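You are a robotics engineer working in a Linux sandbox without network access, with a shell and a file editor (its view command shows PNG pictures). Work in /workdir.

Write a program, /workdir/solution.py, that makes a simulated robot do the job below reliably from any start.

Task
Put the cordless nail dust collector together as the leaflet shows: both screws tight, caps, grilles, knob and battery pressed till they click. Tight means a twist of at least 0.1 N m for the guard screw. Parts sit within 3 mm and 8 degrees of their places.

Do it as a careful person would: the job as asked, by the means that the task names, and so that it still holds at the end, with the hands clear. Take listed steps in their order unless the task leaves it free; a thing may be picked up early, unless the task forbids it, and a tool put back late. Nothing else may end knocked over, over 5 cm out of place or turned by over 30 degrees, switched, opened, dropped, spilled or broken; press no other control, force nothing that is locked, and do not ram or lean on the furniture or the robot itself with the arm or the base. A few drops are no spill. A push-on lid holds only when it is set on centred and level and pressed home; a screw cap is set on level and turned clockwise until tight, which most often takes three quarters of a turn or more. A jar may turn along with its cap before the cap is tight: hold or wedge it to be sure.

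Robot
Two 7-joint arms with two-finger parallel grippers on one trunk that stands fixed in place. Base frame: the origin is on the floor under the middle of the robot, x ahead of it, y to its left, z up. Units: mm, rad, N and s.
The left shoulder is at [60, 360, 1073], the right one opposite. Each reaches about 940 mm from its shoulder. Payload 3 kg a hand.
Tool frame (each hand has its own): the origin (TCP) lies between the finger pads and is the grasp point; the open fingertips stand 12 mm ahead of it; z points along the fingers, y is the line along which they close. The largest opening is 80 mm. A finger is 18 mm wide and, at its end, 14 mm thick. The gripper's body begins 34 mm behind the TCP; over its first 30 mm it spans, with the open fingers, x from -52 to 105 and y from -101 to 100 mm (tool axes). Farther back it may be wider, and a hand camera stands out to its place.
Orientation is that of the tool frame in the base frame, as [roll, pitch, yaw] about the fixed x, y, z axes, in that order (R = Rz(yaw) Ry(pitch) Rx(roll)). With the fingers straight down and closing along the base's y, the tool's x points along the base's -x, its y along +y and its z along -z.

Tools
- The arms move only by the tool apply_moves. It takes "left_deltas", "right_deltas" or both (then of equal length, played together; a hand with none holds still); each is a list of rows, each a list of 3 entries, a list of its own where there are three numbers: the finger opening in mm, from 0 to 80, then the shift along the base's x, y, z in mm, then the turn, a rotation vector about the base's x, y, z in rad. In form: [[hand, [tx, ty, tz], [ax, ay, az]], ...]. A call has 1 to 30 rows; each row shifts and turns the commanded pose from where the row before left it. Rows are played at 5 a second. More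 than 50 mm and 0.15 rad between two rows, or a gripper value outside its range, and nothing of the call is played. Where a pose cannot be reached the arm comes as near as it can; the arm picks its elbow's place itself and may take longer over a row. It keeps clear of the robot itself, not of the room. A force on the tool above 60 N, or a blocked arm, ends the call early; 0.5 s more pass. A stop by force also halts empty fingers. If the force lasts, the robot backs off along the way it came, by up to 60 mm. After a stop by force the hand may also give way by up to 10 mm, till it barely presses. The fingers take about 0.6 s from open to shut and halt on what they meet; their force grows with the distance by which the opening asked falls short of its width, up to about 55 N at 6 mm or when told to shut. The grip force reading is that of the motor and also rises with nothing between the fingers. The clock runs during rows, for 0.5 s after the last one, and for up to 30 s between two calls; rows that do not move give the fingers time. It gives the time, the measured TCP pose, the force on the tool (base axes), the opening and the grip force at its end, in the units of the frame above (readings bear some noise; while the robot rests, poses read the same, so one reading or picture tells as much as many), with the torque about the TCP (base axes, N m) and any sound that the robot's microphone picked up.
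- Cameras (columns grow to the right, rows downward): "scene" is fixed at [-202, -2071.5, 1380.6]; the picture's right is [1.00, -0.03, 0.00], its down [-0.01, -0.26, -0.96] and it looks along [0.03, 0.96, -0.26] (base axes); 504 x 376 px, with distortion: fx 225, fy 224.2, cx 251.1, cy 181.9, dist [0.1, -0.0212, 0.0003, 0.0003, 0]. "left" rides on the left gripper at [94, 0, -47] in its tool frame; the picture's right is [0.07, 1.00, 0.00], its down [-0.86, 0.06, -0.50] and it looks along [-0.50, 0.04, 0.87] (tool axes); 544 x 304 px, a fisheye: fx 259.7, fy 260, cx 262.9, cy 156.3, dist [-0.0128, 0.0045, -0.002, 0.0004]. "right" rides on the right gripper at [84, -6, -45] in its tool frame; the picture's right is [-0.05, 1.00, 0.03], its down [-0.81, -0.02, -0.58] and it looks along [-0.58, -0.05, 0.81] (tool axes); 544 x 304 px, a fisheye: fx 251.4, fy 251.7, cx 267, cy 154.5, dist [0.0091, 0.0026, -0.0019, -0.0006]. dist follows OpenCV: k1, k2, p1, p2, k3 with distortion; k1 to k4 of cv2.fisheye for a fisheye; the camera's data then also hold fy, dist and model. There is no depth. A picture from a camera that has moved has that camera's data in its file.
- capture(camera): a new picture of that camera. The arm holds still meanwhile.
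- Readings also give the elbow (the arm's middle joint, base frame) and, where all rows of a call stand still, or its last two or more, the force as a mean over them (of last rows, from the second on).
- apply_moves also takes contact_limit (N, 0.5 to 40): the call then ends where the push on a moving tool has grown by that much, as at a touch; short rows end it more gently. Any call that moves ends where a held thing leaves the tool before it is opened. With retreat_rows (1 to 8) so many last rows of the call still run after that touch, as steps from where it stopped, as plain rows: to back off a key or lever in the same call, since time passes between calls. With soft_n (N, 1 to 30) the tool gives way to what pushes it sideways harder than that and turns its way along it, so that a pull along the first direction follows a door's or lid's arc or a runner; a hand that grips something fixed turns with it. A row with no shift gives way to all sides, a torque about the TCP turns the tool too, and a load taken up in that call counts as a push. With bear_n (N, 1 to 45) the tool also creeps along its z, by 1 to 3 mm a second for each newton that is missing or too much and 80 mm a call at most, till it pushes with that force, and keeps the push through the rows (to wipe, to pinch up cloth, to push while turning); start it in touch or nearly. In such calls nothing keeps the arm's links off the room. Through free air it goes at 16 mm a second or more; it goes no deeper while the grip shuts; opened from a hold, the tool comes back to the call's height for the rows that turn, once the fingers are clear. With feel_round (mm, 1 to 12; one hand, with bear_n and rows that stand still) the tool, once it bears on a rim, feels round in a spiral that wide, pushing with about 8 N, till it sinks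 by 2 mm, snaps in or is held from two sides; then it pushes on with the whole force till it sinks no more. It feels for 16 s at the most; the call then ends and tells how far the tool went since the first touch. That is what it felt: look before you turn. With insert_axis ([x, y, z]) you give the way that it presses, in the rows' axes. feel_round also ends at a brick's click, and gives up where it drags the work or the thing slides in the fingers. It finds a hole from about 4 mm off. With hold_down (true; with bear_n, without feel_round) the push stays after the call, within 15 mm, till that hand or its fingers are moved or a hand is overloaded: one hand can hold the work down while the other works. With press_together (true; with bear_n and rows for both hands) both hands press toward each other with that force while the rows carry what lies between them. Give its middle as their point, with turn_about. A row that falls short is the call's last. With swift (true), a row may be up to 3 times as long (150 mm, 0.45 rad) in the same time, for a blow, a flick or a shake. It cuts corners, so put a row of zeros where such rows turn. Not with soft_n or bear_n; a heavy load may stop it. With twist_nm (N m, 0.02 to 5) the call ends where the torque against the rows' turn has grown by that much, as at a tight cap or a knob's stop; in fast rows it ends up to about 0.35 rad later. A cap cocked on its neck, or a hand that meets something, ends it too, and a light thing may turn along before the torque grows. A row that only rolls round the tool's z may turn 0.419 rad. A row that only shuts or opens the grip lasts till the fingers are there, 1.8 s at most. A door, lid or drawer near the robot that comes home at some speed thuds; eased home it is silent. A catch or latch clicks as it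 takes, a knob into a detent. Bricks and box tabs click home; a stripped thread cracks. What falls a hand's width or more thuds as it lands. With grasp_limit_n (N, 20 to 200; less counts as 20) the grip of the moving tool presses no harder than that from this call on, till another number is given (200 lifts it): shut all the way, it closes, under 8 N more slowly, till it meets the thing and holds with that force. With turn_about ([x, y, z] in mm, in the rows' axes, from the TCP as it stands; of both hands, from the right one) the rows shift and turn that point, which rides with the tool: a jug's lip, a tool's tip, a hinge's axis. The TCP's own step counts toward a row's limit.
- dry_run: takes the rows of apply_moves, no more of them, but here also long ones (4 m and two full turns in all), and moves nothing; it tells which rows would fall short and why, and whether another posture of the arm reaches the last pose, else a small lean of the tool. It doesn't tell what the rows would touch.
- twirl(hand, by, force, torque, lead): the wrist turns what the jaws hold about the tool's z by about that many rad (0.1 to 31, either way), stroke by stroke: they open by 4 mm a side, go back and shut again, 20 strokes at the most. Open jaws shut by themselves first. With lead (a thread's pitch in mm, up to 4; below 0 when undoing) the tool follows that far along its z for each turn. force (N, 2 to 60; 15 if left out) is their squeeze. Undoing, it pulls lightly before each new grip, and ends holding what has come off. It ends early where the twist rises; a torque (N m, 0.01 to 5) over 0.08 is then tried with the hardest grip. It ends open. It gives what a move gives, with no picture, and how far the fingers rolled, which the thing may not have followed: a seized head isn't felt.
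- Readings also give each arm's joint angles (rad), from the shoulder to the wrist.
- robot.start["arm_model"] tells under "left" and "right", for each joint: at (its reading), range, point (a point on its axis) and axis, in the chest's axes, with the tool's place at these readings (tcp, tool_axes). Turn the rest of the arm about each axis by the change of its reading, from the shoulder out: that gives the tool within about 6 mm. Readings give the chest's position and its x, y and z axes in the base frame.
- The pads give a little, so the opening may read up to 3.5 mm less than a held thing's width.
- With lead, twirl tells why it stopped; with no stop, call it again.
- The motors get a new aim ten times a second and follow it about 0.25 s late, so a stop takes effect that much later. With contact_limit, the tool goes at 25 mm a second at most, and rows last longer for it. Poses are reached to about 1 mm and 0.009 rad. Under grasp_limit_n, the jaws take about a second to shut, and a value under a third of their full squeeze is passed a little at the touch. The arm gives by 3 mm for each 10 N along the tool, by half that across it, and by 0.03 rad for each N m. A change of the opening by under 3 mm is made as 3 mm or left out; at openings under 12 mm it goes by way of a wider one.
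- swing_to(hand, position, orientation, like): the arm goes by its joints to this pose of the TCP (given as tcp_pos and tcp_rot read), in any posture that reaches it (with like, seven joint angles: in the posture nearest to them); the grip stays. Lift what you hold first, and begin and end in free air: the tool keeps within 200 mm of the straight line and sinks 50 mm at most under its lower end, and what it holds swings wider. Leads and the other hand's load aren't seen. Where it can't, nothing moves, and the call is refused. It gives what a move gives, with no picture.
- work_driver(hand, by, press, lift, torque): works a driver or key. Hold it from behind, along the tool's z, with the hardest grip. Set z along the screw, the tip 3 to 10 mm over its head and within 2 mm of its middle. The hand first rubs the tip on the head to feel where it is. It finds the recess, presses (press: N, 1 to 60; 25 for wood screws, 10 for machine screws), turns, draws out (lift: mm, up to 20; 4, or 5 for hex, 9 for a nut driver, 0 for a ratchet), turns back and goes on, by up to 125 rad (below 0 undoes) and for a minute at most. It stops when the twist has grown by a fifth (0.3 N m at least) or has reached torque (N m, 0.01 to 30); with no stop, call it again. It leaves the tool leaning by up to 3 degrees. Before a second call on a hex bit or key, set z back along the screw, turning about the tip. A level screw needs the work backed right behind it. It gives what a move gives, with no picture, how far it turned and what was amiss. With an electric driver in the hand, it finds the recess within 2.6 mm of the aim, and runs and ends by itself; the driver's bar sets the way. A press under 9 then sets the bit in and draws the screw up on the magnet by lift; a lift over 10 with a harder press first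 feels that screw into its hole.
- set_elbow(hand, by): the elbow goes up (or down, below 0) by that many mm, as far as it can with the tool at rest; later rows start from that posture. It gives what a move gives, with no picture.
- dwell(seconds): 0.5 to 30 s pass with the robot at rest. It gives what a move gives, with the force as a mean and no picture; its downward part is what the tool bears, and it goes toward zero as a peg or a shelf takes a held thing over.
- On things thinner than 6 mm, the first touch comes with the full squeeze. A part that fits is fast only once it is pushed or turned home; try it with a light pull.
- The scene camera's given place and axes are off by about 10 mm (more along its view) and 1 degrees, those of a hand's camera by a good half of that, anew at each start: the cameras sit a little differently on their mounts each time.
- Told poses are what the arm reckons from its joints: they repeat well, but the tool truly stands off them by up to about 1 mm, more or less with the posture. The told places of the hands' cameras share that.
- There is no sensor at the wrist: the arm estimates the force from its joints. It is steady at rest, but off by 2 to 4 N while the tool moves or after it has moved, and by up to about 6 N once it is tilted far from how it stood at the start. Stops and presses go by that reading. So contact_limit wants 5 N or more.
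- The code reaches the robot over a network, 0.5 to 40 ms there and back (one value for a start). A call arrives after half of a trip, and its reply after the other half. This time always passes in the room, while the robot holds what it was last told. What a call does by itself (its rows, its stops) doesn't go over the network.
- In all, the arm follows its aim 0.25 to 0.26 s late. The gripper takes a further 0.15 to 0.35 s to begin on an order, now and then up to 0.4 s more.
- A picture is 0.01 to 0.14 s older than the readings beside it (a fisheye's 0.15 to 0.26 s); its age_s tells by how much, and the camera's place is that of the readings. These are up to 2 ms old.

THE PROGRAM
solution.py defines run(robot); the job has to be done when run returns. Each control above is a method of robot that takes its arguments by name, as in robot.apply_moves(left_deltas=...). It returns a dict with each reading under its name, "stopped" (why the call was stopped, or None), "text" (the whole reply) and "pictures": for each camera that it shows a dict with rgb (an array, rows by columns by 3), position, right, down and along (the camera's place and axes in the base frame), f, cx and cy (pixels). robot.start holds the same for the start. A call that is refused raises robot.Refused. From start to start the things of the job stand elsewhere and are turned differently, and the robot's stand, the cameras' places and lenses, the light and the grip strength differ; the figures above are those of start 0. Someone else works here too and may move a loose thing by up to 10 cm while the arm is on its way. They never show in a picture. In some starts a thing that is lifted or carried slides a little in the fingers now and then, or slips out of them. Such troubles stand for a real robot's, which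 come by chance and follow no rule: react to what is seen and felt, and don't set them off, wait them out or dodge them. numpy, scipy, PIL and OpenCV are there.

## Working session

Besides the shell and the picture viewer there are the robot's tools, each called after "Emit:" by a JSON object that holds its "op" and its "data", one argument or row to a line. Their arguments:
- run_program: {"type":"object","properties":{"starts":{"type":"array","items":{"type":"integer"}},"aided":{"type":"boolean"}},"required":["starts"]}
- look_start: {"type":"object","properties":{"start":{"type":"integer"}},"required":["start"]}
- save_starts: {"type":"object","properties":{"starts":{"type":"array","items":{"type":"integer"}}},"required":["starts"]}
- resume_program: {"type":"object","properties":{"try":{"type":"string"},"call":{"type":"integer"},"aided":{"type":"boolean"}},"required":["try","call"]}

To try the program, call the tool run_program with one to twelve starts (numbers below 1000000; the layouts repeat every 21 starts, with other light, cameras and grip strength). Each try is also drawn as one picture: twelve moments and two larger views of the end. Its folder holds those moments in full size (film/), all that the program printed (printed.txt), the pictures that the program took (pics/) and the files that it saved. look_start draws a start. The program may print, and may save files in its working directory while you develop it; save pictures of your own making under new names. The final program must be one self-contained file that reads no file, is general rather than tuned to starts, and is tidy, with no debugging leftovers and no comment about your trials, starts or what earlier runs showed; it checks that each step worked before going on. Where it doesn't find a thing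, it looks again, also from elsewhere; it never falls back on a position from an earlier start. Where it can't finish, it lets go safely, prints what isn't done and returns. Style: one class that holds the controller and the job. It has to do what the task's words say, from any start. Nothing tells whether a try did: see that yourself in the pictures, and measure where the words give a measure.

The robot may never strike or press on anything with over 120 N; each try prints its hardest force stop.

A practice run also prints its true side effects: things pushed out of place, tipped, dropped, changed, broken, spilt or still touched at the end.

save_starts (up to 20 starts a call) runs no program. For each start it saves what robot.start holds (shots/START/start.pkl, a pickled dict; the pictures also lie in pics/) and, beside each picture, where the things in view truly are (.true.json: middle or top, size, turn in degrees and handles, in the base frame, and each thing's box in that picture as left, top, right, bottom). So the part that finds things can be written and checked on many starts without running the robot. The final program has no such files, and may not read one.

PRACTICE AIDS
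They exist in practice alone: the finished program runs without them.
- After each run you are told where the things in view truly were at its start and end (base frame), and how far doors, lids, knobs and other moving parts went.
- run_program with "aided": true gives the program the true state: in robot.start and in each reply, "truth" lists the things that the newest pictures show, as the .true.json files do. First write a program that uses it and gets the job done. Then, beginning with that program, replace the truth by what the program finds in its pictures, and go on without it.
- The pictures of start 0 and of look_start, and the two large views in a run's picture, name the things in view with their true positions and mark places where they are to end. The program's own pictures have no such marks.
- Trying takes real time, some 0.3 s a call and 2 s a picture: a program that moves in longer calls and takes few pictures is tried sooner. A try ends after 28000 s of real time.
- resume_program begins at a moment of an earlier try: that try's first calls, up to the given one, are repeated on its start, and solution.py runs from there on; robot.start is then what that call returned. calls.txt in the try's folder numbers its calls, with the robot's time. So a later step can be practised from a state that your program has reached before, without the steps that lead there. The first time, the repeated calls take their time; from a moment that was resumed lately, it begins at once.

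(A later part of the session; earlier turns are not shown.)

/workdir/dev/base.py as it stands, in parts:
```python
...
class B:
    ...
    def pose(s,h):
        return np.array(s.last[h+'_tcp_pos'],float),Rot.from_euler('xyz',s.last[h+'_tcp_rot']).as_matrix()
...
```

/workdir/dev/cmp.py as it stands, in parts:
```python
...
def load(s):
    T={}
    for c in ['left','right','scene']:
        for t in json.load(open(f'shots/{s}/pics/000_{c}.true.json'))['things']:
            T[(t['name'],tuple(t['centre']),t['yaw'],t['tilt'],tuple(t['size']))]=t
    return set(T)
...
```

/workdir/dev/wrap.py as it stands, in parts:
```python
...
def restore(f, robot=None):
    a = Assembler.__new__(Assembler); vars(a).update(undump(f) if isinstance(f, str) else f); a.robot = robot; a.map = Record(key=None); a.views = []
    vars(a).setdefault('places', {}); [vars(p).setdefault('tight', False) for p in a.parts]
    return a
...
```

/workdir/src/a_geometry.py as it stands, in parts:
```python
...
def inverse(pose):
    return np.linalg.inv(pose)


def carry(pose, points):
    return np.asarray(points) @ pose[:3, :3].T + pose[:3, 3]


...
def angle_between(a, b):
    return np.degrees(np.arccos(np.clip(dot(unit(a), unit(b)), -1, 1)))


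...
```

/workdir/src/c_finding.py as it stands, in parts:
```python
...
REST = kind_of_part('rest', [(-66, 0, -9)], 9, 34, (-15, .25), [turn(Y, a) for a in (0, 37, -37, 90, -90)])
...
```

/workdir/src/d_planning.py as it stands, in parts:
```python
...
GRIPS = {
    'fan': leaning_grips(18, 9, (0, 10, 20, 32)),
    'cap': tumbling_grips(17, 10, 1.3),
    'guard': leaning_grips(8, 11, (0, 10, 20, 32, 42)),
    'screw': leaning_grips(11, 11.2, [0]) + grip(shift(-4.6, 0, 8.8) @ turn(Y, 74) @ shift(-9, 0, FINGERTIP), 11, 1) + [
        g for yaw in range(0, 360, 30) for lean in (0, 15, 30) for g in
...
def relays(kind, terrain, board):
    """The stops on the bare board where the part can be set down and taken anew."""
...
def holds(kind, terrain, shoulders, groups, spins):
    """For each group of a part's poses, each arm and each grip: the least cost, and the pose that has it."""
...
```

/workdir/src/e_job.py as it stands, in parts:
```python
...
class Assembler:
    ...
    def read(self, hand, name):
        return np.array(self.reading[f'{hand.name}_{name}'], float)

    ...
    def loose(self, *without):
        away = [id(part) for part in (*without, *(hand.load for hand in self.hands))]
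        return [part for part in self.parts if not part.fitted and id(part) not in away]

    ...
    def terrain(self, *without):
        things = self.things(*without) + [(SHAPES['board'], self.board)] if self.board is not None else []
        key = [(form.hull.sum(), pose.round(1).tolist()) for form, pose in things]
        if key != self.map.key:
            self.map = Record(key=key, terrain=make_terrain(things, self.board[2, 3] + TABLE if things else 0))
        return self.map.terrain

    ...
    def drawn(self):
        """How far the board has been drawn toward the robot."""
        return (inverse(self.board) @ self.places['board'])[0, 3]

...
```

```bash
cd /workdir && sed -n 381,750p src/e_job.py; cat src/f_run.py
```

```text
            raise Setback('the grip missed')
        part.held = twist(untwist(inverse(self.tool(hand)) @ tool) * (1, 0, 1, 0, 1, 0)) @ inverse(grip.tool)
        hand.load, part.pose = part, pose
        self.lift(hand, 24)
        return hand

    def let_go(self, hand):
        hand.load = None
        self.set_fingers(hand, max(self.read(hand, 'width') + SPARE, 16))
        self.lift(hand, 24)

    def set_down(self, hand, landing, pose):
        """Lowers the load to its landing and lets it go, so that it comes to rest at the pose."""
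        self.travel(hand, shift(0, 0, 28) @ landing @ inverse(hand.load.held))
        if self.lower(hand, 24) > 3 or self.lower(hand, 4.5, stride=1.5, limit=6) > 7:
            self.lift(hand, 20)
            raise Setback('the spot is taken')
        hand.load.pose = pose
        self.let_go(hand)

    def put_down(self, hand, wanted):
        """Sets the load down at the wanted pose if the hand can, or else on a free spot."""
        kind, terrain = hand.load.kind, self.terrain()
        options = [(landing @ spin, s) for s in [stop(wanted)] + relays(kind, terrain, self.board)
                   for landing in s.landings for spin in (kind.spins if s.pose is wanted else HALF_TURNS)]
        landings = np.array([landing for landing, _ in options])
        costs = appraise(terrain, [hand.shoulder], landings @ inverse(hand.load.held), np.full(len(options), self.read(hand, 'width')),
                         carry_each(landings, kind.form.hull)[..., 2].min(1) - 3)
        landing, place = self.feasible(cheapest(costs + [2 * s.cost for _, s in options], options)).choice
        self.set_down(hand, landing, place.pose)

    def plan(self, part, goal, aside=False, avoid=None, without=None):
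        """The next hop of the part on its way to the goal."""
        kind, terrain = part.kind, self.terrain(part, without)
        doubts = self.doubts.setdefault(kind.name, np.zeros((2, len(GRIPS[kind.name]))))
        hop = next_hop(kind, terrain, self.shoulders, part.pose, goal, [], doubts, aside)
        if hop.cost > RELAY_COST + 3:
            stops = [s for s in relays(kind, terrain, self.board)
                     if avoid is None or length(carry(s.pose, kind.form.hull) - avoid).min() > 70]
            hop = next_hop(kind, terrain, self.shoulders, part.pose, goal, stops, doubts, aside)
        note('plan', part, hop.cost, self.hands[hop.arm], hop.way, 'direct' if hop.stop is goal else carry(inverse(self.board), hop.end[:3, 3]).round(), hop.start @ hop.grip.tool, hop.end @ hop.grip.tool)  #D
        return hop

    def goal(self, kind, seat):
        """Where the fingers take a part. They cannot follow a grille down beside the guard's tab."""
        return stop(self.housing @ seat @ shift(0, 0, 3 * (kind is GRILLE)), seat=True)

    def set_aside(self, part, avoid, *waiting):
        """Moves a part to a free spot of the board, away from the point to avoid. The waiting parts stay put."""
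        self.locate(part)
        goal = self.goal(part.kind, part.kind.seats[0])
        hop = self.clear_for(lambda other: self.plan(part, goal, True, avoid, other), middle_of(part), part, *waiting)
        self.set_down(self.pick(part, hop), hop.end, hop.stop.pose)

    def clear_for(self, planner, point, *waiting):
        """The planner's plan; a part near the point that rules it out is first set aside."""
        def distance(other):
            return length(carry(other.pose, other.kind.form.hull) - point).min()

        plan = planner(None)
        if not np.isfinite(plan.cost) and len(waiting) < 3:
            others = sorted((other for other in self.loose(*waiting) if other.kind is not DRIVER), key=distance)[:3]
            culprits = [other for other in others if np.isfinite(planner(other).cost)]
            for other in (culprits or [other for other in others if distance(other) < 60])[:1]:
                self.set_aside(other, point, *waiting)
                plan = planner(None)
        return self.feasible(plan)

    def fetch(self, part, goal):
        """Takes the part with a grip that leads to the goal, regripping as needed. Tells the hand and the landing."""
        for _ in range(5):
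            self.locate(part)
            hop = self.clear_for(lambda other: self.plan(part, goal, without=other), carry(part.pose, part.kind.form.balance), part)
            hand = self.pick(part, hop)
            if hop.stop is goal:
                return hand, hop.end
            self.set_down(hand, hop.end, hop.stop.pose)
        raise Setback('it does not come to lie the right way')

    # ------------------------------------------------------------ putting parts in

    def insert(self, hand, seat):
        """Sets the load into its seat, which is given in the housing's frame, and lets it go."""
        part, kind = hand.load, hand.load.kind
        entry = kind.entry + (kind.seats[0] - seat)[2, 3]
        self.sounds.clear()

        def tool_at(height):
            return housing @ shift(0, 0, height) @ seat @ inverse(part.held)

        def outside():
            return (self.tool(hand) - tool_at(entry - 2.5))[2, 3] > 0

        for _ in range(3):
            housing, views = self.housing, []
            self.travel(hand, tool_at(entry + 30))
            for height in (6, 3):
                views.append(self.look(hand))
                self.see_load(hand, views)
                housing = self.find_housing_again([altered(v, screens=[*v.screens, (kind.form, v.tool @ part.held)]) for v in views])
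                if not np.isfinite(crowding(self.terrain(), tool_at(4)[None], self.read(hand, 'width')[None] - 4)):
                    raise Setback('it has slid in the fingers')
                self.move(hand, tool_at(entry + height), stride=12)
            self.lower(hand, entry + 4, stride=2, limit=7)
            note('lowered', (self.tool(hand) - tool_at(0))[:3, 3], 'of', entry)  #D
            if (outside() or kind not in (FAN, GUARD, SCREW)) and not self.sounds:
                self.press(hand, 10 if kind is SCREW else 24 if kind is FILTER else 16, tool_at(-1)[2, 3])
                note('pushed', (self.tool(hand) - tool_at(0))[:3, 3])  #D
            if outside():
                self.play((hand, self.rows(hand, [hand.aim] * 3)), bear_n=12, feel_round=3, insert_axis=[0, 0, -1])
                note('felt round', (self.tool(hand) - tool_at(0))[:3, 3])  #D
            if not outside():
                part.pose = housing @ seat
                return self.let_go(hand)
            self.lift(hand, 12)
        raise Setback('it does not go in')

    def sits_in(self, part, seat):
        """Whether the part lies in the seat, or on its way into it."""
        kind, pose = part.kind, inverse(self.housing @ seat) @ part.pose
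        return (length(pose[:2, 3]) < 3 and pose[2, 3] < kind.entry + 1.5 and angle_between(pose[:3, 2], Z) < 12
                and (kind.turned or abs(pose[1, 0]) < .1))

    def check_seat(self, part, hand, seat):
        """Looks whether the part that the hand has just let go is in the seat."""
        view, form = self.look(hand), part.kind.form
        part.pose = self.find_housing_again([altered(view, screens=[*view.screens, (form, self.housing @ seat)])]) @ seat
        fit = fit_in_seat(part.kind, [view], part.pose, self.things()[:1])
        note('seated', fit.share, int(fit.extent), untwist(inverse(part.pose) @ fit.pose), **{part.kind.name: part.pose})  #D
        part.pose = fit.pose
        if fit.extent > 20 and (fit.share < .25 or not self.sits_in(part, seat)):
            raise Setback('it is not in its seat')

    def press_home(self, part):
        """Presses the part down from above and feels whether it is home."""
        kind, top = part.kind, carry(self.housing @ part.seat, part.kind.height * Z)
        hand, level = self.touch(top, self.hands, kind.entry)
        needs_click = kind.clicks and self.sounds[-1:] not in (['snap'], ['click'])
        if needs_click or kind in (FILTER, REST) or level > top[2] + 1.5:
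            above_tip = self.tool(hand)[2, 3] - level
            level = self.press(hand, 54 if needs_click else 30, top[2] + above_tip - 5) - above_tip
        note('pressed', level - top[2], self.sounds)  #D
        self.move(hand, shift(0, 0, 30) @ hand.aim)
        if not -4.5 < level - top[2] < 2:
            if not 0 < level - top[2] < kind.entry - 2:
                part.fitted = None
            raise Setback('it is not in its seat')
        if kind.clicks and self.sounds[-1:] not in (['snap'], ['click']):
            raise Setback('it has not clicked')

    def mount(self, kind, number):
        """Fetches a part of the kind and makes it fast in the seat of that number."""
        seat = kind.seats[number - 1]
        part = next((part for part in self.parts if part.kind is kind
                     and (part.fitted == number or not part.fitted and self.sits_in(part, seat))), None)
        if part is None:
            parts, goal = self.available(kind), self.goal(kind, seat)
            part = min(parts, key=lambda part: len(parts) > 1 and min(self.plan(part, goal).cost, 40)
                       - middle_of(part) @ (0, np.sign(seat[1, 3]) / 200, .3))
            hand, landing = self.fetch(part, goal)
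            self.insert(hand, levelled(inverse(self.housing) @ landing))
            self.check_seat(part, hand, seat)
        if not part.fitted:
            part.fitted, part.seat = number, seat
        if kind is SCREW:
            self.run_down(part)
        elif kind is not FAN:
            self.press_home(part)

    # ------------------------------------------------------------ the screws

    def roll(self, hand, rows, sink=0.):
        """Rolls the wrist clockwise by so many rows, sinking by so much in each."""
        step = shift(0, 0, sink) @ turn(Z, np.sign(rows) * ROLL_STEP)
        self.play((hand, self.rows(hand, [hand.aim @ np.linalg.matrix_power(step, k + 1) for k in range(abs(rows))])))

    def run_down(self, screw):
        """Turns the screw down with the fingers until its head lies on the guard."""
        for attempt in range(3):
            point = carry(self.housing, (*screw.seat[:2, 3], SCREW.height))
            hand = min(self.hands, key=lambda hand: length(point - hand.shoulder))
            proud = self.touch(point - THREAD * Z, [hand], 10)[1] - (point[2] - THREAD) if attempt else THREAD - 1
            note('proud', proud)  #D
            if proud < -2.5 or proud > THREAD + 2:
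                screw.fitted = None
                raise Setback('it is not in its hole')
            if proud < 1:
                return
            away = point - hand.shoulder
            yaw = np.degrees(np.arctan2(away[1], away[0])) - 45 * hand.side + 6 * ROLL_STEP
            hand.opening = 20
            self.travel(hand, shift(*point + (proud - THREAD + 9.3 + 16) * Z) @ turn(Z, yaw) @ DOWN)
            if self.lower(hand, 16, stride=3, limit=6) > 2:
                self.lift(hand, 20)
                raise Setback('the fingers met something')
            screw.seat = shift(*screw.seat[:2, 3], -THREAD)
            for _ in range(int(proud / PITCH * 360 / (12 * ROLL_STEP)) + 2):
                self.set_fingers(hand, 0, grasp_limit_n=20 if proud > 0 else 200)
                if abs(self.read(hand, 'width') - 10) > 2.5:
                    break
                sink = PITCH * ROLL_STEP / 360 * (self.tool(hand)[2, 3] > point[2] - THREAD + 9.9)
                self.roll(hand, 12, sink)
                proud -= PITCH * 12 * ROLL_STEP / 360
                self.set_fingers(hand, 17)
                self.roll(hand, -12)
            self.let_go(hand)
        raise Setback('it does not turn down')

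    def head_of(self, screw):
        return self.housing @ screw.seat @ shift(0, 0, SCREW.height)

    def aim_driver(self, hand, screw, bearing):
        """Brings the screwdriver's tip over the screw while the other hand watches. Tells the tool's poses for a stroke."""
        driver, watcher = hand.load, self.other(hand)
        head = self.head_of(screw)
        stroke = inverse(self.housing) @ self.feasible(driver_stroke(self.terrain(), hand.shoulder, head, driver.held, bearing)).choice
        self.travel(hand, self.housing @ shift(0, 0, 22) @ stroke[0] @ inverse(driver.held))
        first, second = self.feasible(onlooking(self.terrain(), watcher.shoulder, head[:3, 3], hand.aim)).choice
        views = [self.look_from(watcher, first, alone=False)]
        self.move(watcher, second)
        views.append(self.look(watcher))
        self.park(watcher)
        tool = self.tool(hand)
        poses = [tool @ turn(X, a) @ turn(Y, b) @ driver.held for a in spread(6, 1.2) for b in spread(14, 1.2)]
        poses = sweep(views, DRIVER.form, poses, lattice(spread(5, .6), spread(5, .6), spread(9, 1.5)), 6)
        fit = best_fit(views, DRIVER.form, poses, (5, 5, 3, 3, 3, .1), reaches=(2, 1.5))
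        note('tip', fit.share, (fit.pose - tool @ driver.held)[:3, 3], rotation_of(fit.pose @ inverse(tool @ driver.held)), driver=fit.pose)  #D
        if fit.share < LIKELY:
            raise Setback('the screwdriver has slid in the fingers')
        driver.held = inverse(tool) @ fit.pose
        return self.find_housing_again(views, height=3) @ stroke @ inverse(driver.held)

    def drive(self, hand, stroke):
        """Sets the screwdriver into the screw and makes the stroke. Tells whether the screw came tight."""
        self.move(hand, shift(0, 0, 14) @ stroke[0])
        self.lower(hand, 22, stride=2, limit=6)
        self.press(hand, 12, stroke[0][2, 3] - 8, ease=False)
        pressed, twists, tight = shift(*(hand.aim - stroke[0])[:3, 3]), [self.read(hand, 'moment')[2]], False
        for before, tool in itertools.pairwise(sum((steps(*ends) for ends in itertools.pairwise(stroke)), [stroke[0]])):
            if not self.play((hand, self.rows(hand, [pressed @ tool]))):
                break
            twists.append(self.read(hand, 'moment')[2])
            if twists[-1] - np.median(twists[:-3] or twists[:1]) > TIGHT:
                self.play((hand, self.rows(hand, [pressed @ before] * 2)))
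                tight = twists[-1] - self.read(hand, 'moment')[2] > .6 * TIGHT
                note('eased', self.read(hand, 'moment')[2])  #D
                if tight:
                    break
                self.play((hand, self.rows(hand, [pressed @ tool])))
        note('twists', ' '.join('%.2f' % t for t in twists), self.read(hand, 'joint angles'))  #D
        self.lift(hand, 30)
        return tight

    def tighten(self):
        """Tightens both screws with the screwdriver, which the hand holds crosswise."""
        driver, slack = self.available(DRIVER)[0], [part for part in self.parts if part.kind is SCREW and not part.tight]
        if 'driver' not in self.places:
            self.locate(driver)
            self.places['driver'] = driver.pose
        if slack:
            hand = self.fetch(driver, stop(self.head_of(slack[0]), seat=True))[0]
            for screw in slack:
                for bearing in (55, 55, 35, 55, 15, 55):
                    screw.tight = screw.tight or self.drive(hand, self.aim_driver(hand, screw, bearing))
                if not screw.tight:
                    raise Setback('a screw does not come tight')
            self.put_down(hand, self.places['driver'])

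    def lay_back_driver(self):
        """Makes sure that the screwdriver lies where it lay."""
        driver, place = self.available(DRIVER)[0], self.places['driver']
        for _ in range(3):
            self.locate(driver)
            if length(middle_of(driver) - carry(place, DRIVER.form.middle)) < 22 and angle_between(driver.pose[:3, 2], place[:3, 2]) < 16:
                return
            self.set_down(*self.fetch(driver, stop(place)), place)
        raise Setback('the screwdriver does not stay in its place')

    # ------------------------------------------------------------ bringing the work within reach

    def rides(self, part):
        """Whether the part lies on the board rather than on the table."""
        return carry(part.pose, part.kind.form.hull)[:, 2].min() > self.board[2, 3] + BOARD - 5

    def follow_board(self, motion):
        for part in filter(self.rides, self.loose()):
            part.pose = motion @ part.pose
        self.board = motion @ self.board
        return motion

    def slide_board(self, distance):
        """Pushes the board away from the robot, or toward it, by its two blocks."""
        blocks, way = SHAPES['blocks'].solids[::-1], np.sign(distance)
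        tools = [self.clear_for(lambda other: pushing(self.terrain(other), hand.shoulder, self.board, block, way),
                                carry(self.board, block.hull.mean(0))).choice for hand, block in zip(self.hands, blocks)]
        for hand, tool in zip(self.hands, tools):
            hand.opening = 0
            self.travel(hand, shift(0, 0, 40) @ tool, alone=hand is self.hands[0])
            if self.lower(hand, 40) > 3:
                raise Setback('the fingers met something')
        before, gone, whole = -np.inf, 0, abs(distance) + 8
        while before + 1.5 < gone < whole - 7:
            slides = [shift(*self.board[:3, 0] * way * d) for d in np.arange(gone + 4, whole + 2, 4)]
            self.play(*[(hand, self.rows(hand, slides @ tool)) for hand, tool in zip(self.hands, tools)], contact_limit=40)
            before, gone = gone, np.mean([length((self.tool(hand) - tool)[:2, 3]) for hand, tool in zip(self.hands, tools)])
        gone = way * max(gone - 7, 0)
        self.housing = self.follow_board(shift(*self.board[:3, 0] * gone)) @ self.housing
        for step in (-5 * way * self.board[:3, 0], 50 * Z):
            self.play(*[(hand, self.rows(hand, steps(hand.aim, shift(*step) @ hand.aim, 15))) for hand in self.hands])
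        reckoned = self.housing
        self.find_housing_again([self.look_from(self.hands[1], self.housing @ shift(-100, y, 160) @ DOWN) for y in (-70, 20)])
        self.follow_board(self.housing @ inverse(reckoned))
        note('slid', gone)  #D
        if abs(gone - distance) > 12:
            raise Setback('the board does not slide')

    def push_board_back(self):
        if abs(self.drawn()) > 12:
            self.slide_board(self.drawn())

    def pick_costs(self, part, terrain, shoulders):
        costs = holds(part.kind, terrain, shoulders, [[part.pose]], part.kind.spins)[0][0]
        return (costs + [grip.cost for grip in GRIPS[part.kind.name]]).min(1)

    def before_board(self, distance):
        """The parts that the board would push along the table if it were drawn nearer by the distance."""
        hulls = [(part, carry(inverse(self.board) @ part.pose, part.kind.form.hull)) for part in self.loose()]
        return [part for part, hull in hulls if distance and part.kind is not DRIVER and
                ((hull[:, 0] < -168) & (hull[:, 0] > -185 - distance) & (hull[:, 2] < BOARD - 5)).any()]

    def draw_board(self):
        """Draws the board nearer if parts or seats lie at the end of the arms' reach."""
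        for kind in self.missing():
            raise Setback(f'a {kind.name} is nowhere to be seen')
        distances = np.array([d for d in (0, 30, 50, 70, 90, 110, 128) if d + self.drawn() < 130 or not d])
        shoulders = [shoulder + d * self.board[:3, 0] for d in distances for shoulder in self.shoulders]
        costs = np.interp(distances, (0, 90, 130), (0, 3, 9)) + 6 * (distances > 0) + [4 * len(self.before_board(d)) for d in distances]
        for part in filter(self.rides, self.loose()):
            if length((middle_of(part) - self.shoulders)[:, :2]).min() > 730:
                costs += np.minimum(self.pick_costs(part, self.terrain(part), shoulders), 40).reshape(-1, 2).min(1)
        for seat in SCREW.seats + KNOB.seats + BATTERY.seats:
            tool = self.housing @ shift(*seat[:2, 3], 30) @ DOWN
            efforts = np.reshape([strain(self.terrain(), shoulder, tool[None]) for shoulder in shoulders], (-1, 2)).min(1)
            costs += np.minimum(efforts, 5 if seat[0, 3] > 50 else 40)
        distance = distances[costs.argmin()]
        note('draw', distance, costs, *self.before_board(distance))  #D
        if distance:
            for part in self.before_board(distance):
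                self.set_aside(part, carry(self.board, (-90, 310, BOARD)))
            self.slide_board(-distance)

    def free_hemmed_parts(self):
        """Moves parts away from the housing that the parts put in before them would keep the hand from."""
        for part in self.loose():
            if part.kind in PARTS[3:] and (np.abs(carry(inverse(self.housing), middle_of(part))[:2]) < (200, 230)).all():
                earlier = [(kind.form, self.housing @ seat) for kind in PARTS[:PARTS.index(part.kind)] for seat in kind.seats]
                fixed = self.things(*self.parts) + [(SHAPES['board'], self.board)]
                now, later = (self.pick_costs(part, make_terrain(things, self.board[2, 3] + TABLE), self.shoulders).min()
                              for things in (fixed, fixed + earlier))
                note('hemmed?', part, now, later)  #D
                if later > now + 6:
                    self.set_aside(part, middle_of(part))

    # ------------------------------------------------------------ the job

    def empty_hands(self):
        """Puts whatever a hand holds back where it was taken, or else on a free spot."""
        for hand in self.hands:
            with suppress(Setback, self.robot.Refused):
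                if hand.load and self.read(hand, 'width') < 4:
                    self.lose(hand)
                if hand.load:
                    self.put_down(hand, hand.load.pose)
            with suppress(Setback):
                if hand.load:
                    self.lower(hand, 300)
                    self.let_go(hand)

    def persist(self, step, *arguments):
        """Does a step; after a setback, takes a new look at everything and tries again."""
        for attempt in range(ATTEMPTS):
            try:
                if attempt and self.places:
                    self.look_again()
                return step(*arguments)
            except (Setback, self.robot.Refused) as setback:
                note('SETBACK', setback)  #D
                reason = setback
                self.empty_hands()
        raise Setback(reason)

    def work_through(self, tasks):
        for number, (name, *step) in enumerate(tasks):
            if name in self.done: continue  #D
            checkpoint(self, name)  #D
            try:
                self.doubts.clear()
                self.persist(*step)
            except Setback as setback:
                return print(f'Stopped because {setback}. Not done:', ', '.join(task[0] for task in tasks[number:]))
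            self.done.append(name)  #D

    def work(self):
        tasks = [('find the parts', self.survey), ('draw the board nearer', self.draw_board), ('make room', self.free_hemmed_parts)]
        for kind in PARTS:
            tasks += [(f'fit {kind.name} {number + 1}', self.mount, kind, number + 1) for number in range(len(kind.seats))]
            if kind is SCREW:
                tasks += [('tighten the screws', self.tighten), ('lay the screwdriver back', self.lay_back_driver)]
        self.work_through(tasks)
        if self.places:
            self.work_through([('push the board back', self.push_board_back)])
        self.work_through([(f'take the {hand.name} hand away', self.park, hand) for hand in self.hands])


def run(robot):
    Assembler(robot).work()
```

```bash
cd /workdir && cat src/c_finding.py
```

```text
# ---------------------------------------------------------------- the parts
# Heights are measured from the housing's top. A part's own frame stands at its foot, turned as when assembled.

BOARD, TABLE = -42., -54.
UPRIGHT, ON_SIDE, UPSIDE_DOWN = (turn(Y, a) for a in (0, 90, 180))


def kind_of_part(name, seats, entry, breadth, tint=None, attitudes=(UPRIGHT,), turned=False, clicks=False):
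    """entry: how far above its seat the part begins to fit. tint: its hue and saturation. turned: it is round."""
    form = SHAPES[name]
    return Record(name=name, form=form, seats=[shift(*seat) for seat in seats], entry=entry, breadth=breadth, tint=tint,
                  attitudes=attitudes, turned=turned, clicks=clicks, small=form.radius < 20, height=form.hull[:, 2].max(),
                  spins=np.array([turn(Z, a) for a in range(0, 360, 10 if turned else 180)]))


ANY_WAY_UP = (UPRIGHT, ON_SIDE, UPSIDE_DOWN)
FAN = kind_of_part('fan', [(5, -41, -30), (5, 41, -30)], 24, 60, (-150, .45), turned=True)
CAP = kind_of_part('cap', [(5, -41, -11.5), (5, 41, -11.5)], 5.5, 17, (-2, .8), ANY_WAY_UP, turned=True, clicks=True)
GUARD = kind_of_part('guard', [(5, 0, 0)], 7, 86)
SCREW = kind_of_part('screw', [(5, 94, 0), (5, -94, 0)], 4, 11, None, (turn(Y, 74), UPSIDE_DOWN), turned=True)
FILTER = kind_of_part('filter', [(5, 41, 4), (5, -41, 4)], 6, 50, (41, .22))
GRILLE = kind_of_part('grille', [(5, 41, 17), (5, -41, 17)], 7, 50, clicks=True)
BATTERY = kind_of_part('battery', [(69, -40, -24)], 24, 40, (135, .25), (UPRIGHT, ON_SIDE), clicks=True)
KNOB = kind_of_part('knob', [(69, 70, 1.7)], 9.5, 26, None, ANY_WAY_UP, turned=True, clicks=True)
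REST = kind_of_part('rest', [(-66, 0, -9)], 9, 34, (-15, .25), [turn(Y, a) for a in (0, 37, -37, 90, -90)])
DRIVER = kind_of_part('driver', [], 0, 26, (28, .6), [turn(Y, 87.6)], turned=True)


# ---------------------------------------------------------------- finding the parts

PLAN_CELL = 1.5
PLAN = lattice(spread(270, PLAN_CELL) + 40, spread(600, PLAN_CELL), [BOARD + 4]).reshape(361, 801, 3)


def find_housing(view, level):
    """The housing in a picture from high above."""
    poses = [shift(x, y, level) @ turn(Z, yaw) for x in (690, 770) for y in spread(200, 80) + view.camera[1, 3]
             for yaw in spread(14, 2)]
    poses = sweep([view], SHAPES['housing'], poses, lattice(spread(40, 3), spread(40, 3), [0]), 4)
    return best_fit([view], SHAPES['housing'], poses, (20, 20, 20, .5, .5, 5), reaches=(6, 4, 2.5, 1.5))


def find_leaflet(views, housing):
    """The leaflet's pose. It leans back behind the board."""
    screens = [(SHAPES['housing'], housing)]
    poses = [housing @ shift(200, y, -50) @ turn(Z, yaw) @ turn(Y, -55) for y in spread(140, 70) for yaw in spread(16, 2)]
    poses = sweep(views, SHAPES['leaflet'], poses, lattice(spread(36, 2), spread(36, 3), [0]), 6, screens)
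    return best_fit(views, SHAPES['leaflet'], poses, (10, 10, 1, .1, 1, 3), screens=screens).pose


def levelled(pose):
    return shift(*pose[:3, 3]) @ turn(Z, np.degrees(np.arctan2(pose[1, 0], pose[0, 0])))


def colours(view, board, things):
    """The view's colours as logarithms, measured against the board's grey."""
    if not hasattr(view, 'colour'):
        points = carry(board, lattice(spread(150, 8), spread(430, 8), [BOARD]))
        pixels, colour = project(view, points), np.log(blur(view.image, .7) + 8)
        bare = in_sight(view, points) & (sample(cover(view, things, 2), pixels) == 0)
        view.colour = colour - np.median(sample(colour, pixels)[bare] if bare.sum() > 20 else colour.reshape(-1, 3), 0)
    return view.colour


def likeness(kind, colour):
    """From 0 to 1: how much the colours are that of the kind of part."""
    chroma = colour @ np.exp(2j * np.pi * np.arange(3) / 3).astype(np.complex64)
    if kind.tint is None:
        return np.clip(2 - np.abs(chroma) / .15, 0, 1) * (np.clip(-colour.mean(-1), 0, 1) if kind is GUARD else 1)
    chroma = chroma * np.exp(-1j * np.radians(kind.tint[0])) / kind.tint[1]
    return np.clip(chroma.real - 1.3 * np.abs(chroma.imag), 0, 1) * np.clip(3.2 - chroma.real, 0, 1)


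def cue(kind, colour, free):
    """A map that peaks where a part of the kind may lie, from colours laid out on the board's plane."""
    size, light, match = kind.breadth / PLAN_CELL, colour.mean(-1), likeness(kind, colour) * free
    if kind.tint or kind is GUARD:
        return blur(match, .3 * size) - cv2.blur(match, (int(2.5 * size),) * 2)
    across, down = np.gradient(light)
    grain = (across + 1j * down) ** 2 * match
    if kind is KNOB:
        grain /= np.abs(grain) + 4e-4
        offsets = lattice(spread(13, 1), spread(13, 1)).reshape(27, 27, 2) @ (1, 1j)
        ring = np.exp(2j * np.angle(offsets) - (np.abs(offsets) - size / 2) ** 2 / 2) / (8 * size)
        roundness = cv2.filter2D(grain.real, -1, ring.real) + cv2.filter2D(grain.imag, -1, ring.imag)
        return blur(cv2.dilate(np.maximum(roundness, 0) ** 2, disc(2)), 1.5) * match
    striped = np.hypot(blur(grain.real, .3 * size), blur(grain.imag, .3 * size))
    if kind is GRILLE:
        return 4 * np.sqrt(striped)
    speckled = np.sqrt(np.maximum(blur(np.abs(grain), .3 * size) - 1.1 * striped, 0))
    return 6 * np.sqrt(speckled * blur(cv2.morphologyEx(light, cv2.MORPH_TOPHAT, disc(4)) * free, .3 * size))


def likely_spots(kind, views, board, things, area, count):
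    """The most promising places for a part of the kind within an area of the plan, apart from the things known."""
    total, weights = np.zeros((2,) + PLAN.shape[:2])
    points = carry(board, PLAN)
    things = [(form, pose) for form, pose in things if kind.small or form is not SHAPES['blocks']]
    for view in views:
        pixels, ray = project(view, points), view.camera[:3, 3] - points
        free = in_picture(view, pixels) & (sample(cover(view, [*things, *view.screens], 2), pixels) == 0)
        weight = (ray[..., 2] * 9e4 / length(ray) ** 3) ** 2 * blur(free, .15 * min(kind.breadth, 30)) ** 6
        total += weight * cue(kind, sample(colours(view, board, things), pixels), free)
        weights += weight
    merit = total / (weights + .05) * area
    spots, least = [], max(.08, .25 * merit.max())
    while len(spots) < count and merit.max() > least:
        peak, cut = np.unravel_index(merit.argmax(), merit.shape), .45 * merit.max()
        around = length(points - points[peak]) < 1.6 * kind.form.radius
        labels = cv2.connectedComponents((around & (merit > cut)).astype(np.uint8))[1]
        blob = labels == labels[peak]
        spots.append(np.average(points[blob], 0, merit[blob] - cut * (kind.form.radius < 60)))
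        merit[blob | (length(points - spots[-1]) < min(1.2 * kind.form.radius + 4, 2 * kind.breadth))] = 0
    return spots


def best_views(views, point, count, things=()):
    seeing = [v for v in views if in_sight(v, point + lattice(*[spread(6, 6)] * 3), things).mean() > .3]
    return sorted(seeing, key=lambda v: length(v.camera[:3, 3] - point))[:count]


def nearby(things, point, distance):
    return [(form, pose) for form, pose in things if length(carry(pose, form.hull) - point).min() < distance]


def purity(kind, views, pose):
    """From 0 to 1: how well the colours inside the part's outline suit its kind."""
    values = np.concatenate([likeness(kind, v.colour[cover(v, [(kind.form, pose)]) > 0]) for v in views])
    return values.sum() / (len(values) + 5)


def resting(form, pose, spot, level):
    """The pose moved so that the shape's middle is over the spot and its lowest point at the level."""
    return shift(*(spot - carry(pose, form.middle))[:2], level - carry(pose, form.hull)[:, 2].min()) @ pose


def lies(form, attitude, yaws, terrain, spot):
    """The poses in which the shape comes to rest near the spot when it is let down in the attitude."""
    around = spread(form.radius + 16, 3)
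    count = 6 * (np.ptp(headroom(terrain, 0, spot + lattice(around, around, [0]))) > 3)
    angles = np.minimum(9, 800 / np.ptp(carry(attitude, form.hull), axis=0)[1::-1])
    tilts = np.array([twist([0, 0, 0, *steps * angles, 0]) for steps in lattice(spread(count, 1), spread(count, 1))])
    places, found = cells(spot + lattice(spread(16, 8), spread(16, 8), [0])) - cells(spot), {}
    for yaw in yaws:
        poses = turn(Z, yaw) @ tilts @ attitude @ shift(*-form.middle)
        points = spot + carry_each(poses, form.sparse)[:, None]
        falls = (np.float32(points[..., 2]) - terrain[0].take(cells(points) + places[:, None], mode='clip')).min(-1)
        for place, lowest in enumerate((carry_each(poses, form.balance[None])[..., 2] - falls).argmin(0)):
            for tilt in (lowest, len(tilts) // 2):
                found[yaw, tilt, round(falls[tilt, place] / 4)] = shift(*spot - falls[tilt, place] * Z) @ poses[tilt]
    return list(found.values())


def examine(kind, views, board, things, terrain, spot, span):
    """The best fit of a part of the kind within the span of the spot, over all the ways in which it can lie."""
    form, views = kind.form, best_views(views, spot + 12 * Z * (not kind.small), 5, things)
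    for view in views:
        colours(view, board, things)
    things, fits = nearby(things, spot, form.radius + 60), []
    if form.shiny:
        metal = [thing for thing in things if thing[0] is DRIVER.form]
        beside = [thing for thing in things if not hidden(*thing, spot, spot[None] - 50 * Z).any()]
        views = [altered(v, glint=v.glint * (cover(v, metal, 11) + cover(v, beside, 2) == 0)) for v in views]
    shifts = lattice(*[spread(span, .6 + .018 * form.radius)] * 2, [0])
    freedom = (4, 4, .7, .5, .5, 10) if kind.small else (4, 4, 3, 5, 5, 6)
    for attitude in kind.attitudes if views else []:
        yaws = np.arange(0, 360 if kind.turned else 180, min(15, 300 / form.radius))
        poses = lies(form, attitude, [0] if kind.turned and abs(attitude[2, 2]) > .99 else yaws, terrain, spot)
        if form.radius > 60:
            poses = sorted(poses, key=lambda pose: -purity(kind, views[:2], pose))[:16 + len(poses) // 12]
        fits.append(best_fit(views, form, sweep(views[:3], form, poses, shifts, 2 + len(poses) // 60, things), freedom, screens=things))
    fits = [fit for fit in fits if purity(kind, views[:3], fit.pose) > (.12 if kind is DRIVER else .3)]
    return max(fits, key=lambda fit: fit.evidence, default=Record(pose=shift(*spot), share=0, evidence=-np.inf))


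def fit_in_seat(kind, views, seat, things):
    """The fit of a part that is in the seat, or on its way into it."""
    depth = kind.entry / 2
    return follow(views, kind.form, shift(0, 0, depth) @ seat, (1, 1, depth), [0], (.7, .7, 1, 1, 1, 1), things)


def settled(kind, pose, board):
    """The pose set exactly on the board or the table, if it nearly rests there."""
    ups = np.array([(attitude @ spin)[2, :3] for attitude in kind.attitudes for spin in kind.spins]) @ pose[:3, :3].T
    up = ups[ups[:, 2].argmax()]
    upright = turn(unit(np.cross(up, Z)), angle_between(up, Z)) @ pose
    for level in (BOARD, TABLE):
        exact = resting(kind.form, upright, carry(pose, kind.form.middle), board[2, 3] + level)
        if length(carry(exact, kind.form.hull) - carry(pose, kind.form.hull)).max() < 3.5 + kind.form.radius / 80:
            return exact
    return pose


def label_up(views, pose, things):
    """The battery's pose, turned end for end if its lettering is not at the top."""
    lettering = 0
    for view, face in itertools.product(views, BOTH):
        ends = [carry(pose, lattice([10 * face], spread(22, .5), 23 + end * np.arange(9, 19, .5))) for end in BOTH]
        ray = view.camera[:3, 3] - pose[:3, 3]
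        facing = face * unit(ray) @ pose[:3, 0]
        if facing > .3 and all(in_sight(view, end[::37], things).all() for end in ends):
            top, bottom = (sample(view.image, project(view, end))[:, 0].std() for end in ends)
            lettering += facing * (top - bottom)
    return pose if lettering >= 0 else pose @ shift(0, 0, 46) @ turn(X, 180)
```

```bash
cd /workdir && cat dev/t24.py; cat dev/off.py; cat dev/t28.py; cat dev/wrap.py; cat dev/m_three.py; ls
```

```text
"""dry planning of the whole job: t24.py layout.. | run:call"""
exec(open('/workdir/dev/off.py').read())
import io
class Dry(Assembler):
    def locate(s,p): pass
    def pick(s,part,hop):
        hand=s.hands[hop.arm]; hand.load=part; part.held=inverse(hop.grip.tool); l=[angle_between((p@hop.grip.tool)[:3,2],-Z) for p in (hop.start,hop.end)]
        if not hop.stop.seat or hop.cost>5.5: out.append('%s%s%.0f(%.0f,%.0f)%s'%(part.kind.name[:3],'LR'[hop.arm],hop.cost,*l,'' if hop.stop.seat else '>'))
        return hand
    def insert(s,hand,seat): hand.load=None
    def check_seat(s,*a): pass
    def set_down(s,hand,landing,pose): hand.load.pose=pose; hand.load=None
    def press_home(s,p): pass
    def run_down(s,p): p.seat=shift(*p.seat[:2,3],-THREAD)
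    def look_again(s): pass
    def survey(s): pass
    def park(s,h): pass
    def read(s,h,n): return np.array(33.) if n=='width' else Assembler.read(s,h,n)
    def drive(s,h,stroke): return True
    def aim_driver(s,h,screw,b): out.append('d%.0f'%driver_stroke(s.terrain(),h.shoulder,s.head_of(screw),h.load.held,b).cost)
    def persist(s,step,*a):
        try: step(*a)
        except Setback as e: out.append('FAIL:%s:%s'%(a[0].name if a else step.__name__,str(e)[:7])); dump(state(s),'dev/stock99.pk'); raise
    def slide_board(s,distance):
        for hand,block in zip(s.hands,SHAPES['blocks'].solids[::-1]): s.clear_for(lambda o:pushing(s.terrain(o),hand.shoulder,s.board,block,np.sign(distance)),carry(s.board,block.hull.mean(0)))
        S=shift(*s.board[:3,0]*distance); s.housing=s.follow_board(S)@s.housing; out.append('[%d]'%distance)
checkpoint=inspect=lambda *a:0
for n in sys.argv[1:]:
    a=restore('runs/%s/ck%04d.pk'%(n.split(':')[0],int(n.split(':')[1])) if ':' in n else 'dev/stock%s.pk'%n); a.__class__=Dry; DEV.log=io.StringIO(); out=[]; t0=time.time(); a.work(); print(n,'%.0fs'%(time.time()-t0),*out,flush=True)
    if os.environ.get('V'): print(DEV.log.getvalue())
show(tile([],1))
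"""offline helpers"""
import glob,sys
exec(''.join(open(f).read() for f in sorted(glob.glob('/workdir/src/*.py')))+open('/workdir/dev/wrap.py').read())
np.set_printoptions(precision=2,suppress=True,linewidth=170)
def rundir(n,r='*'): return sorted(glob.glob('/workdir/runs/%s_start%s'%(r,n)))[-1]
def view(d,call):
    v,s=undump('%s/v%04d.pk'%(d if '/' in d else '/workdir/runs/'+d,call)); return unpack(v),restore(s)
def surveyed(n):
    d=os.path.dirname(sorted(glob.glob('/workdir/runs/*_start%d/close.pk'%n))[-1]); V,s=undump(d+'/survey.pk'); return d,[unpack(v) for v in V],restore(s)
def truths(views):
    T=[]
    for v in views[::-1]:
        for t in v.truth:
            if not any(u['name']==t['name'] and length(np.subtract(u['centre'],t['centre']))<9 for u in T): T.append(t)
    return T
def show(im,f=os.environ.get('OUT','/workdir/v/a.png')): cv2.imwrite(f,np.clip(im,0,255).astype(np.uint8)[:,:,::-1])
def tile(ims,cols):
    ims=ims or [np.zeros((1,170,3),np.uint8)]
    h=max(i.shape[0] for i in ims); w=max(i.shape[1] for i in ims); M=np.zeros((h*((len(ims)+cols-1)//cols),w*cols,3),np.uint8)
    for k,i in enumerate(ims): M[k//cols*h:k//cols*h+i.shape[0],k%cols*w:k%cols*w+i.shape[1]]=i
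    return M
def overlay(v,form,pose,size=260,half=None,text='',screens=(),dots=True):
    u=project(v,carry(pose,form.hull)); c=(u.min(0)+u.max(0))/2; half=half or min(272,(u.max(0)-u.min(0)).max()/2*1.25+4); k=size/2/half
    A=np.array([[-k,0,size/2+k*c[0]],[0,-k,size/2+k*c[1]]]); im=cv2.warpAffine((255*(v.image/255)**.75).astype(np.uint8),A,(size,size),flags=cv2.INTER_CUBIC)
    if dots:
      for m in match_edges([v],form,pose,2,screens):
        for a,o,w in zip(project(v,carry(pose,m.place)),m.offset,m.weight): cv2.circle(im,tuple(np.round((A@np.r_[a,1])*8).astype(int).tolist()),8,(0,255,0) if abs(o)<.8 and w>.1 else (255,0,0),-1,cv2.LINE_AA,3)
    cv2.putText(im,text,(2,12),0,.42,(255,255,0),1); return im
"""plan view of a saved state"""
exec(open('/workdir/dev/off.py').read())
ims=[]
for n in sys.argv[1:]:
    a=restore('runs/%s/ck%04d.pk'%(n.split(':')[0],int(n.split(':')[1])) if ':' in n else 'dev/stock%s.pk'%n)
    h=a.terrain()[0]-a.board[2,3]-TABLE; im=cv2.applyColorMap(np.clip(h*3.5,0,255).astype(np.uint8),cv2.COLORMAP_VIRIDIS)[:,:,::-1].copy()
    for s in a.shoulders: cv2.circle(im,tuple((s[:2]-MAP_CORNER).astype(int)[::-1].tolist()),790,(255,255,255),1)
    im=im[::-1,::-1].copy()
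    for p in a.loose(): cv2.putText(im,p.kind.name[:3],tuple((MAP_SIZE-(middle_of(p)[:2]-MAP_CORNER)).astype(int)[::-1].tolist()),0,.6,(255,80,80),2)
    ims.append(cv2.resize(im[250:850,350:1550],None,fx=.6,fy=.6,interpolation=cv2.INTER_AREA))
show(tile(ims,min(2,len(ims))))

# ======================= DEV WRAPPER
import pickle, time, os, traceback
np.set_printoptions(precision=1, suppress=True, linewidth=200)
cv2.setNumThreads(1)
KINDS = {k.name: k for k in (FAN, CAP, GUARD, SCREW, FILTER, GRILLE, BATTERY, KNOB, REST, DRIVER)}
NAMES={'fan':'fan wheel','cap':'hub cap','guard':'fan guard','screw':'guard screw','filter':'filter cartridge','grille':'filter grille','battery':'battery pack','knob':'speed knob','rest':'wrist rest','driver':'cross screwdriver','housing':'dust collector housing','board':'dust collector board','leaflet':'dust collector leaflet'}
STD=('time_s','left_tcp','right_tcp','left_ft','right_ft','left_mom','right_mom','left_wid','right_wid','left_grip','right_grip','left_joint','right_joint','left_elbow','right_elbow','chest','left joints allow','right joints allow','left_mean','right_mean')
DEV = Record(log=None, calls=0, truth=[], t0=time.time(), sim=0, pic=None)
class Pk(pickle.Pickler):
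    def persistent_id(s, o):
        if isinstance(o, Record) and KINDS.get(getattr(o, 'name', None)) is o: return o.name
class Up(pickle.Unpickler):
    def persistent_load(s, n): return KINDS[n]
def dump(o, f):
    with open(f, 'wb') as h: Pk(h).dump(o)
def undump(f): return Up(open(f, 'rb')).load()
def fmt(a):
    if isinstance(a, (float, np.floating)): return '%.2f' % a
    if isinstance(a, np.ndarray) and a.shape == (4, 4): return '<%s %s %.0f>' % (a[:3, 3].round(), lean_and_yaw(a)[0][:2].round(), lean_and_yaw(a)[1])
    if isinstance(a, Record): return getattr(a, 'name', None) or (a.kind.name if hasattr(a, 'kind') else '.')
    return str(a)
def versus(name, pose, truth=None):
    c = carry(pose, SHAPES[name].middle); T = [t for t in (truth or DEV.truth) if t['name'] == NAMES[name]]
    if not T: return '%s@%s t%.0f' % (name, c, angle_between(pose[:3, 2], Z))
    t = min(T, key=lambda t: length(c - t['centre']))
    return '%s@%s err%s t%.0f/%d' % (name, c.round(), c - t['centre'], angle_between(pose[:3, 2], Z), t['tilt'])
def note(*a, **k):
    if DEV.log: print('#%d' % DEV.calls, *map(fmt, a), *[versus(n, p) for n, p in k.items()], file=DEV.log, flush=True)
class Proxy:
    def __init__(s, robot): s.r = robot; s.start = robot.start; s.Refused = robot.Refused
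    def __getattr__(s, name):
        def call(**k):
            t = time.time(); o = getattr(s.r, name)(**k); DEV.calls += 1
            if name == 'capture':
                DEV.truth = o.get('truth') or []; DEV.pic = dict(o['pictures'][k['camera']])
            elif name != 'dry_run':
                h = k.get('hand') or ('left' if 'left_deltas' in k else 'right'); DEV.sim = o['time_s']
                txt = '|'.join(l for l in o['text'].split('\n') if not l.startswith(STD))
                txt = re.sub(r'stopped in row (\d+).*?the force on the tool changed[^|]*', r'TOUCH\1', txt); txt = re.sub(r'stops so far[^|]*', '', txt)
                print('  %d %s%s n%d t%.0f/%.0f' % (DEV.calls, h[0], '' if name == 'apply_moves' else ' ' + name, len(k.get(h + '_deltas', ())), o['time_s'], time.time() - DEV.t0), np.array(o[h + '_tcp_pos']), 'F', np.array(o[h + '_ft_force']).round(), 'M%.2f' % o[h + '_moment'][2],
                      'w%.1f/%.0f' % (o[h + '_width'], o[h + '_grip_force']), *['%s=%s' % (a[:5], b) for a, b in k.items() if np.isscalar(b) and a != 'hand'], txt[:260], file=DEV.log, flush=True)
            return o
        return call
def pack(v): return dict(vars(altered(v, image=v.image.astype(np.uint8), grain=None, glint=None, screens=None, colour=None)), opening=v.opening)
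def unpack(d):
    v = Record(**{**d, **layers(d['image'].astype(np.float32)), 'screens': [(fingers(d['opening']), d['tool'])]}); del v.colour
    return v
_look = Assembler.look
def look(self, hand):
    v = _look(self, hand); v.opening = float(self.read(hand, 'width')); v.truth = DEV.truth; v.call = DEV.calls; v.hand = hand.name
    dump((pack(v), state(self)), 'v%04d.pk' % DEV.calls); return v
Assembler.look = look
def state(self): return {k: v for k, v in vars(self).items() if k not in ('robot', 'map', 'views')}
def checkpoint(self, tag):
    dump(state(self), 'ck%04d.pk' % DEV.calls); note('=====', tag)
def restore(f, robot=None):
    a = Assembler.__new__(Assembler); vars(a).update(undump(f) if isinstance(f, str) else f); a.robot = robot; a.map = Record(key=None); a.views = []
    vars(a).setdefault('places', {}); [vars(p).setdefault('tight', False) for p in a.parts]
    return a
def run(robot):
    DEV.log = open('log.txt', 'w')
    if RESUME and robot.start.get('time_s', 9) > 1:
        C = [(restore('/workdir/runs/%s/ck%04d.pk' % r, Proxy(robot)), r) for r in RESUME]
        a, r = min(C, key=lambda c: sum(length(np.subtract(c[0].reading[k], robot.start[k])) for k in ('left_tcp_pos', 'right_tcp_pos') if k in robot.start)); DEV.calls = r[1]; note('resumed', r)
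    else: a = Assembler(Proxy(robot))
    try: MAIN(a)
    except Exception: print(traceback.format_exc()[-600:]); note(traceback.format_exc())
    print('sim %.0f real %.0f cpu %.0f calls %d' % (DEV.sim, time.time() - DEV.t0, time.process_time(), DEV.calls))
RESUME = None
def MAIN(a): a.work()
ATTEMPTS=3
class Halt(Exception): pass
_persist=Assembler.persist
def _p(self,*a):
    try: return _persist(self,*a)
    except Setback as e: print('HALT',e); checkpoint(self,'halt'); raise Halt()
Assembler.persist=_p
def MAIN(a):
    with suppress(Halt):
        if DEV.calls and globals().get('LOOK'): a.look_again()
        a.work()
dev
pics
runs
shots
solution.py
src
start0
v
```

```bash
cd /workdir && ls runs/038_start0/ck* | tail -3; cat > dev/t31.py <<'E'
exec(open('/workdir/dev/off.py').read())
a=restore(sorted(glob.glob('runs/038_start0/ck*'))[-1])
p=[p for p in a.loose() if p.kind is REST][0]
print(inverse(a.board)@p.pose, a.drawn(), a.board[:3,3])
T=a.terrain(p); G=GRIPS['rest']
c=holds(REST,T,a.shoulders,[[p.pose]],REST.spins)[0][0]
lab=[(r,y,l,k) for r in (0,12,24,37,90) for y in (0,20,-20) for l in (0,15,-15) for k in (0,1)]
print([(lab[i],c[:,i]) for i in range(len(G)) if np.isfinite(c[:,i]).any()])
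S=relays(REST,T,a.board); print(len(S))
for s in S[:400:10]: print(carry(inverse(a.board),s.pose[:3,3]).round(), round(angle_between(s.pose[:3,2],Z)),len(s.landings),end=';')
E
python3 dev/t31.py; python3 dev/t28.py 038_start0:779
```

```text
runs/038_start0/ck0744.pk
runs/038_start0/ck0779.pk
runs/038_start0/ck0836.pk
[[  -0.     -0.09   -1.   -179.47]
 [   0.     -1.      0.09  369.48]
 [  -1.      0.      0.    -37.  ]
 [   0.      0.      0.      1.  ]] -0.08906588483728228 [ 730.   -210.76  772.97]
[((90, 0, 0, 0), array([0.35, 0.01])), ((90, 0, 0, 1), array([0.  , 0.86])), ((90, 20, 0, 0), array([0.33, 0.04])), ((90, 20, 0, 1), array([0.  , 1.03])), ((90, -20, 0, 0), array([0.37, 0.01])), ((90, -20, 0, 1), array([0.  , 0.83]))]
221
[ 32. 282. -42.] 0 1;[ 32. 282. -42.] 0 1;[ 37. 273. -40.] 37 3;[ 32. 292. -40.] 37 3;[  46. -326.  -42.] 0 1;[  37. -331.  -40.] 37 3;[  56. -326.  -40.] 37 3;[  37. -321.  -40.] 37 3;[  64. -238.  -42.] 0 1;[  64. -248.  -40.] 37 3;[  69. -229.  -40.] 37 3;[-14. 210. -42.] 0 1;[-17. 220. -40.] 37 3;[ 74. 208. -42.] 0 1;[ 81. 215. -40.] 37 3;[ -34. -356.  -42.] 0 1;[-12. 356. -42.] 0 1;[ -5. 363. -40.] 37 3;[ 74. 356. -42.] 0 1;[ 83. 351. -40.] 37 3;[118. 282. -42.] 0 1;[-142.  -52.  -40.] 37 3;[ 138. -294.  -40.] 37 3;
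```

View /workdir/v/a.png

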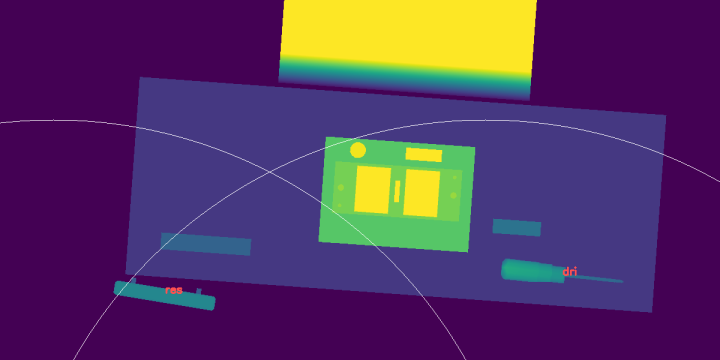

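```bash
cd /workdir && python3 - <<'E'
import json,glob
for n in range(21):
    T={}
    for f in glob.glob(f'shots/{n}/**/*.true.json',recursive=True):
        d=json.load(open(f)); d=d if isinstance(d,list) else d.get('things',d)
        for t in d: T[(t['name'],tuple(round(c) for c in t['centre']))]=t
    print(n,[(t['name'].split()[-1],t['tilt']) for t in T.values() if t.get('tilt') and t['name'].split()[-1] in('rest','cap','knob','wheel','grille','cartridge','guard')], [t['tilt'] for t in T.values() if t['name'].split()[-1] in ('pack','screw')])
E
```

```text
0 [('rest', 90), ('grille', 20)] [74, 90]
1 [('grille', 13)] [74, 74, 90]
2 [('rest', 2)] [74, 74, 0]
3 [] [74, 90]
4 [] [74, 74, 90]
5 [] [90]
6 [] [74, 90]
7 [('rest', 37)] [74, 90]
8 [('cartridge', 18)] [74, 74, 90]
9 [('rest', 33), ('grille', 14)] [74, 90]
10 [('rest', 1)] [74, 90]
11 [('rest', 33)] [74, 74, 90]
12 [] [74, 74, 90]
13 [] [74, 74, 90]
14 [] [74, 74, 90]
15 [('grille', 13)] [0]
16 [('rest', 21), ('cap', 180), ('grille', 15)] [74, 90]
17 [('rest', 2)] [74, 74, 90]
18 [] [90]
19 [('rest', 20)] [74, 90]
20 [('cap', 180)] [74, 90]
```

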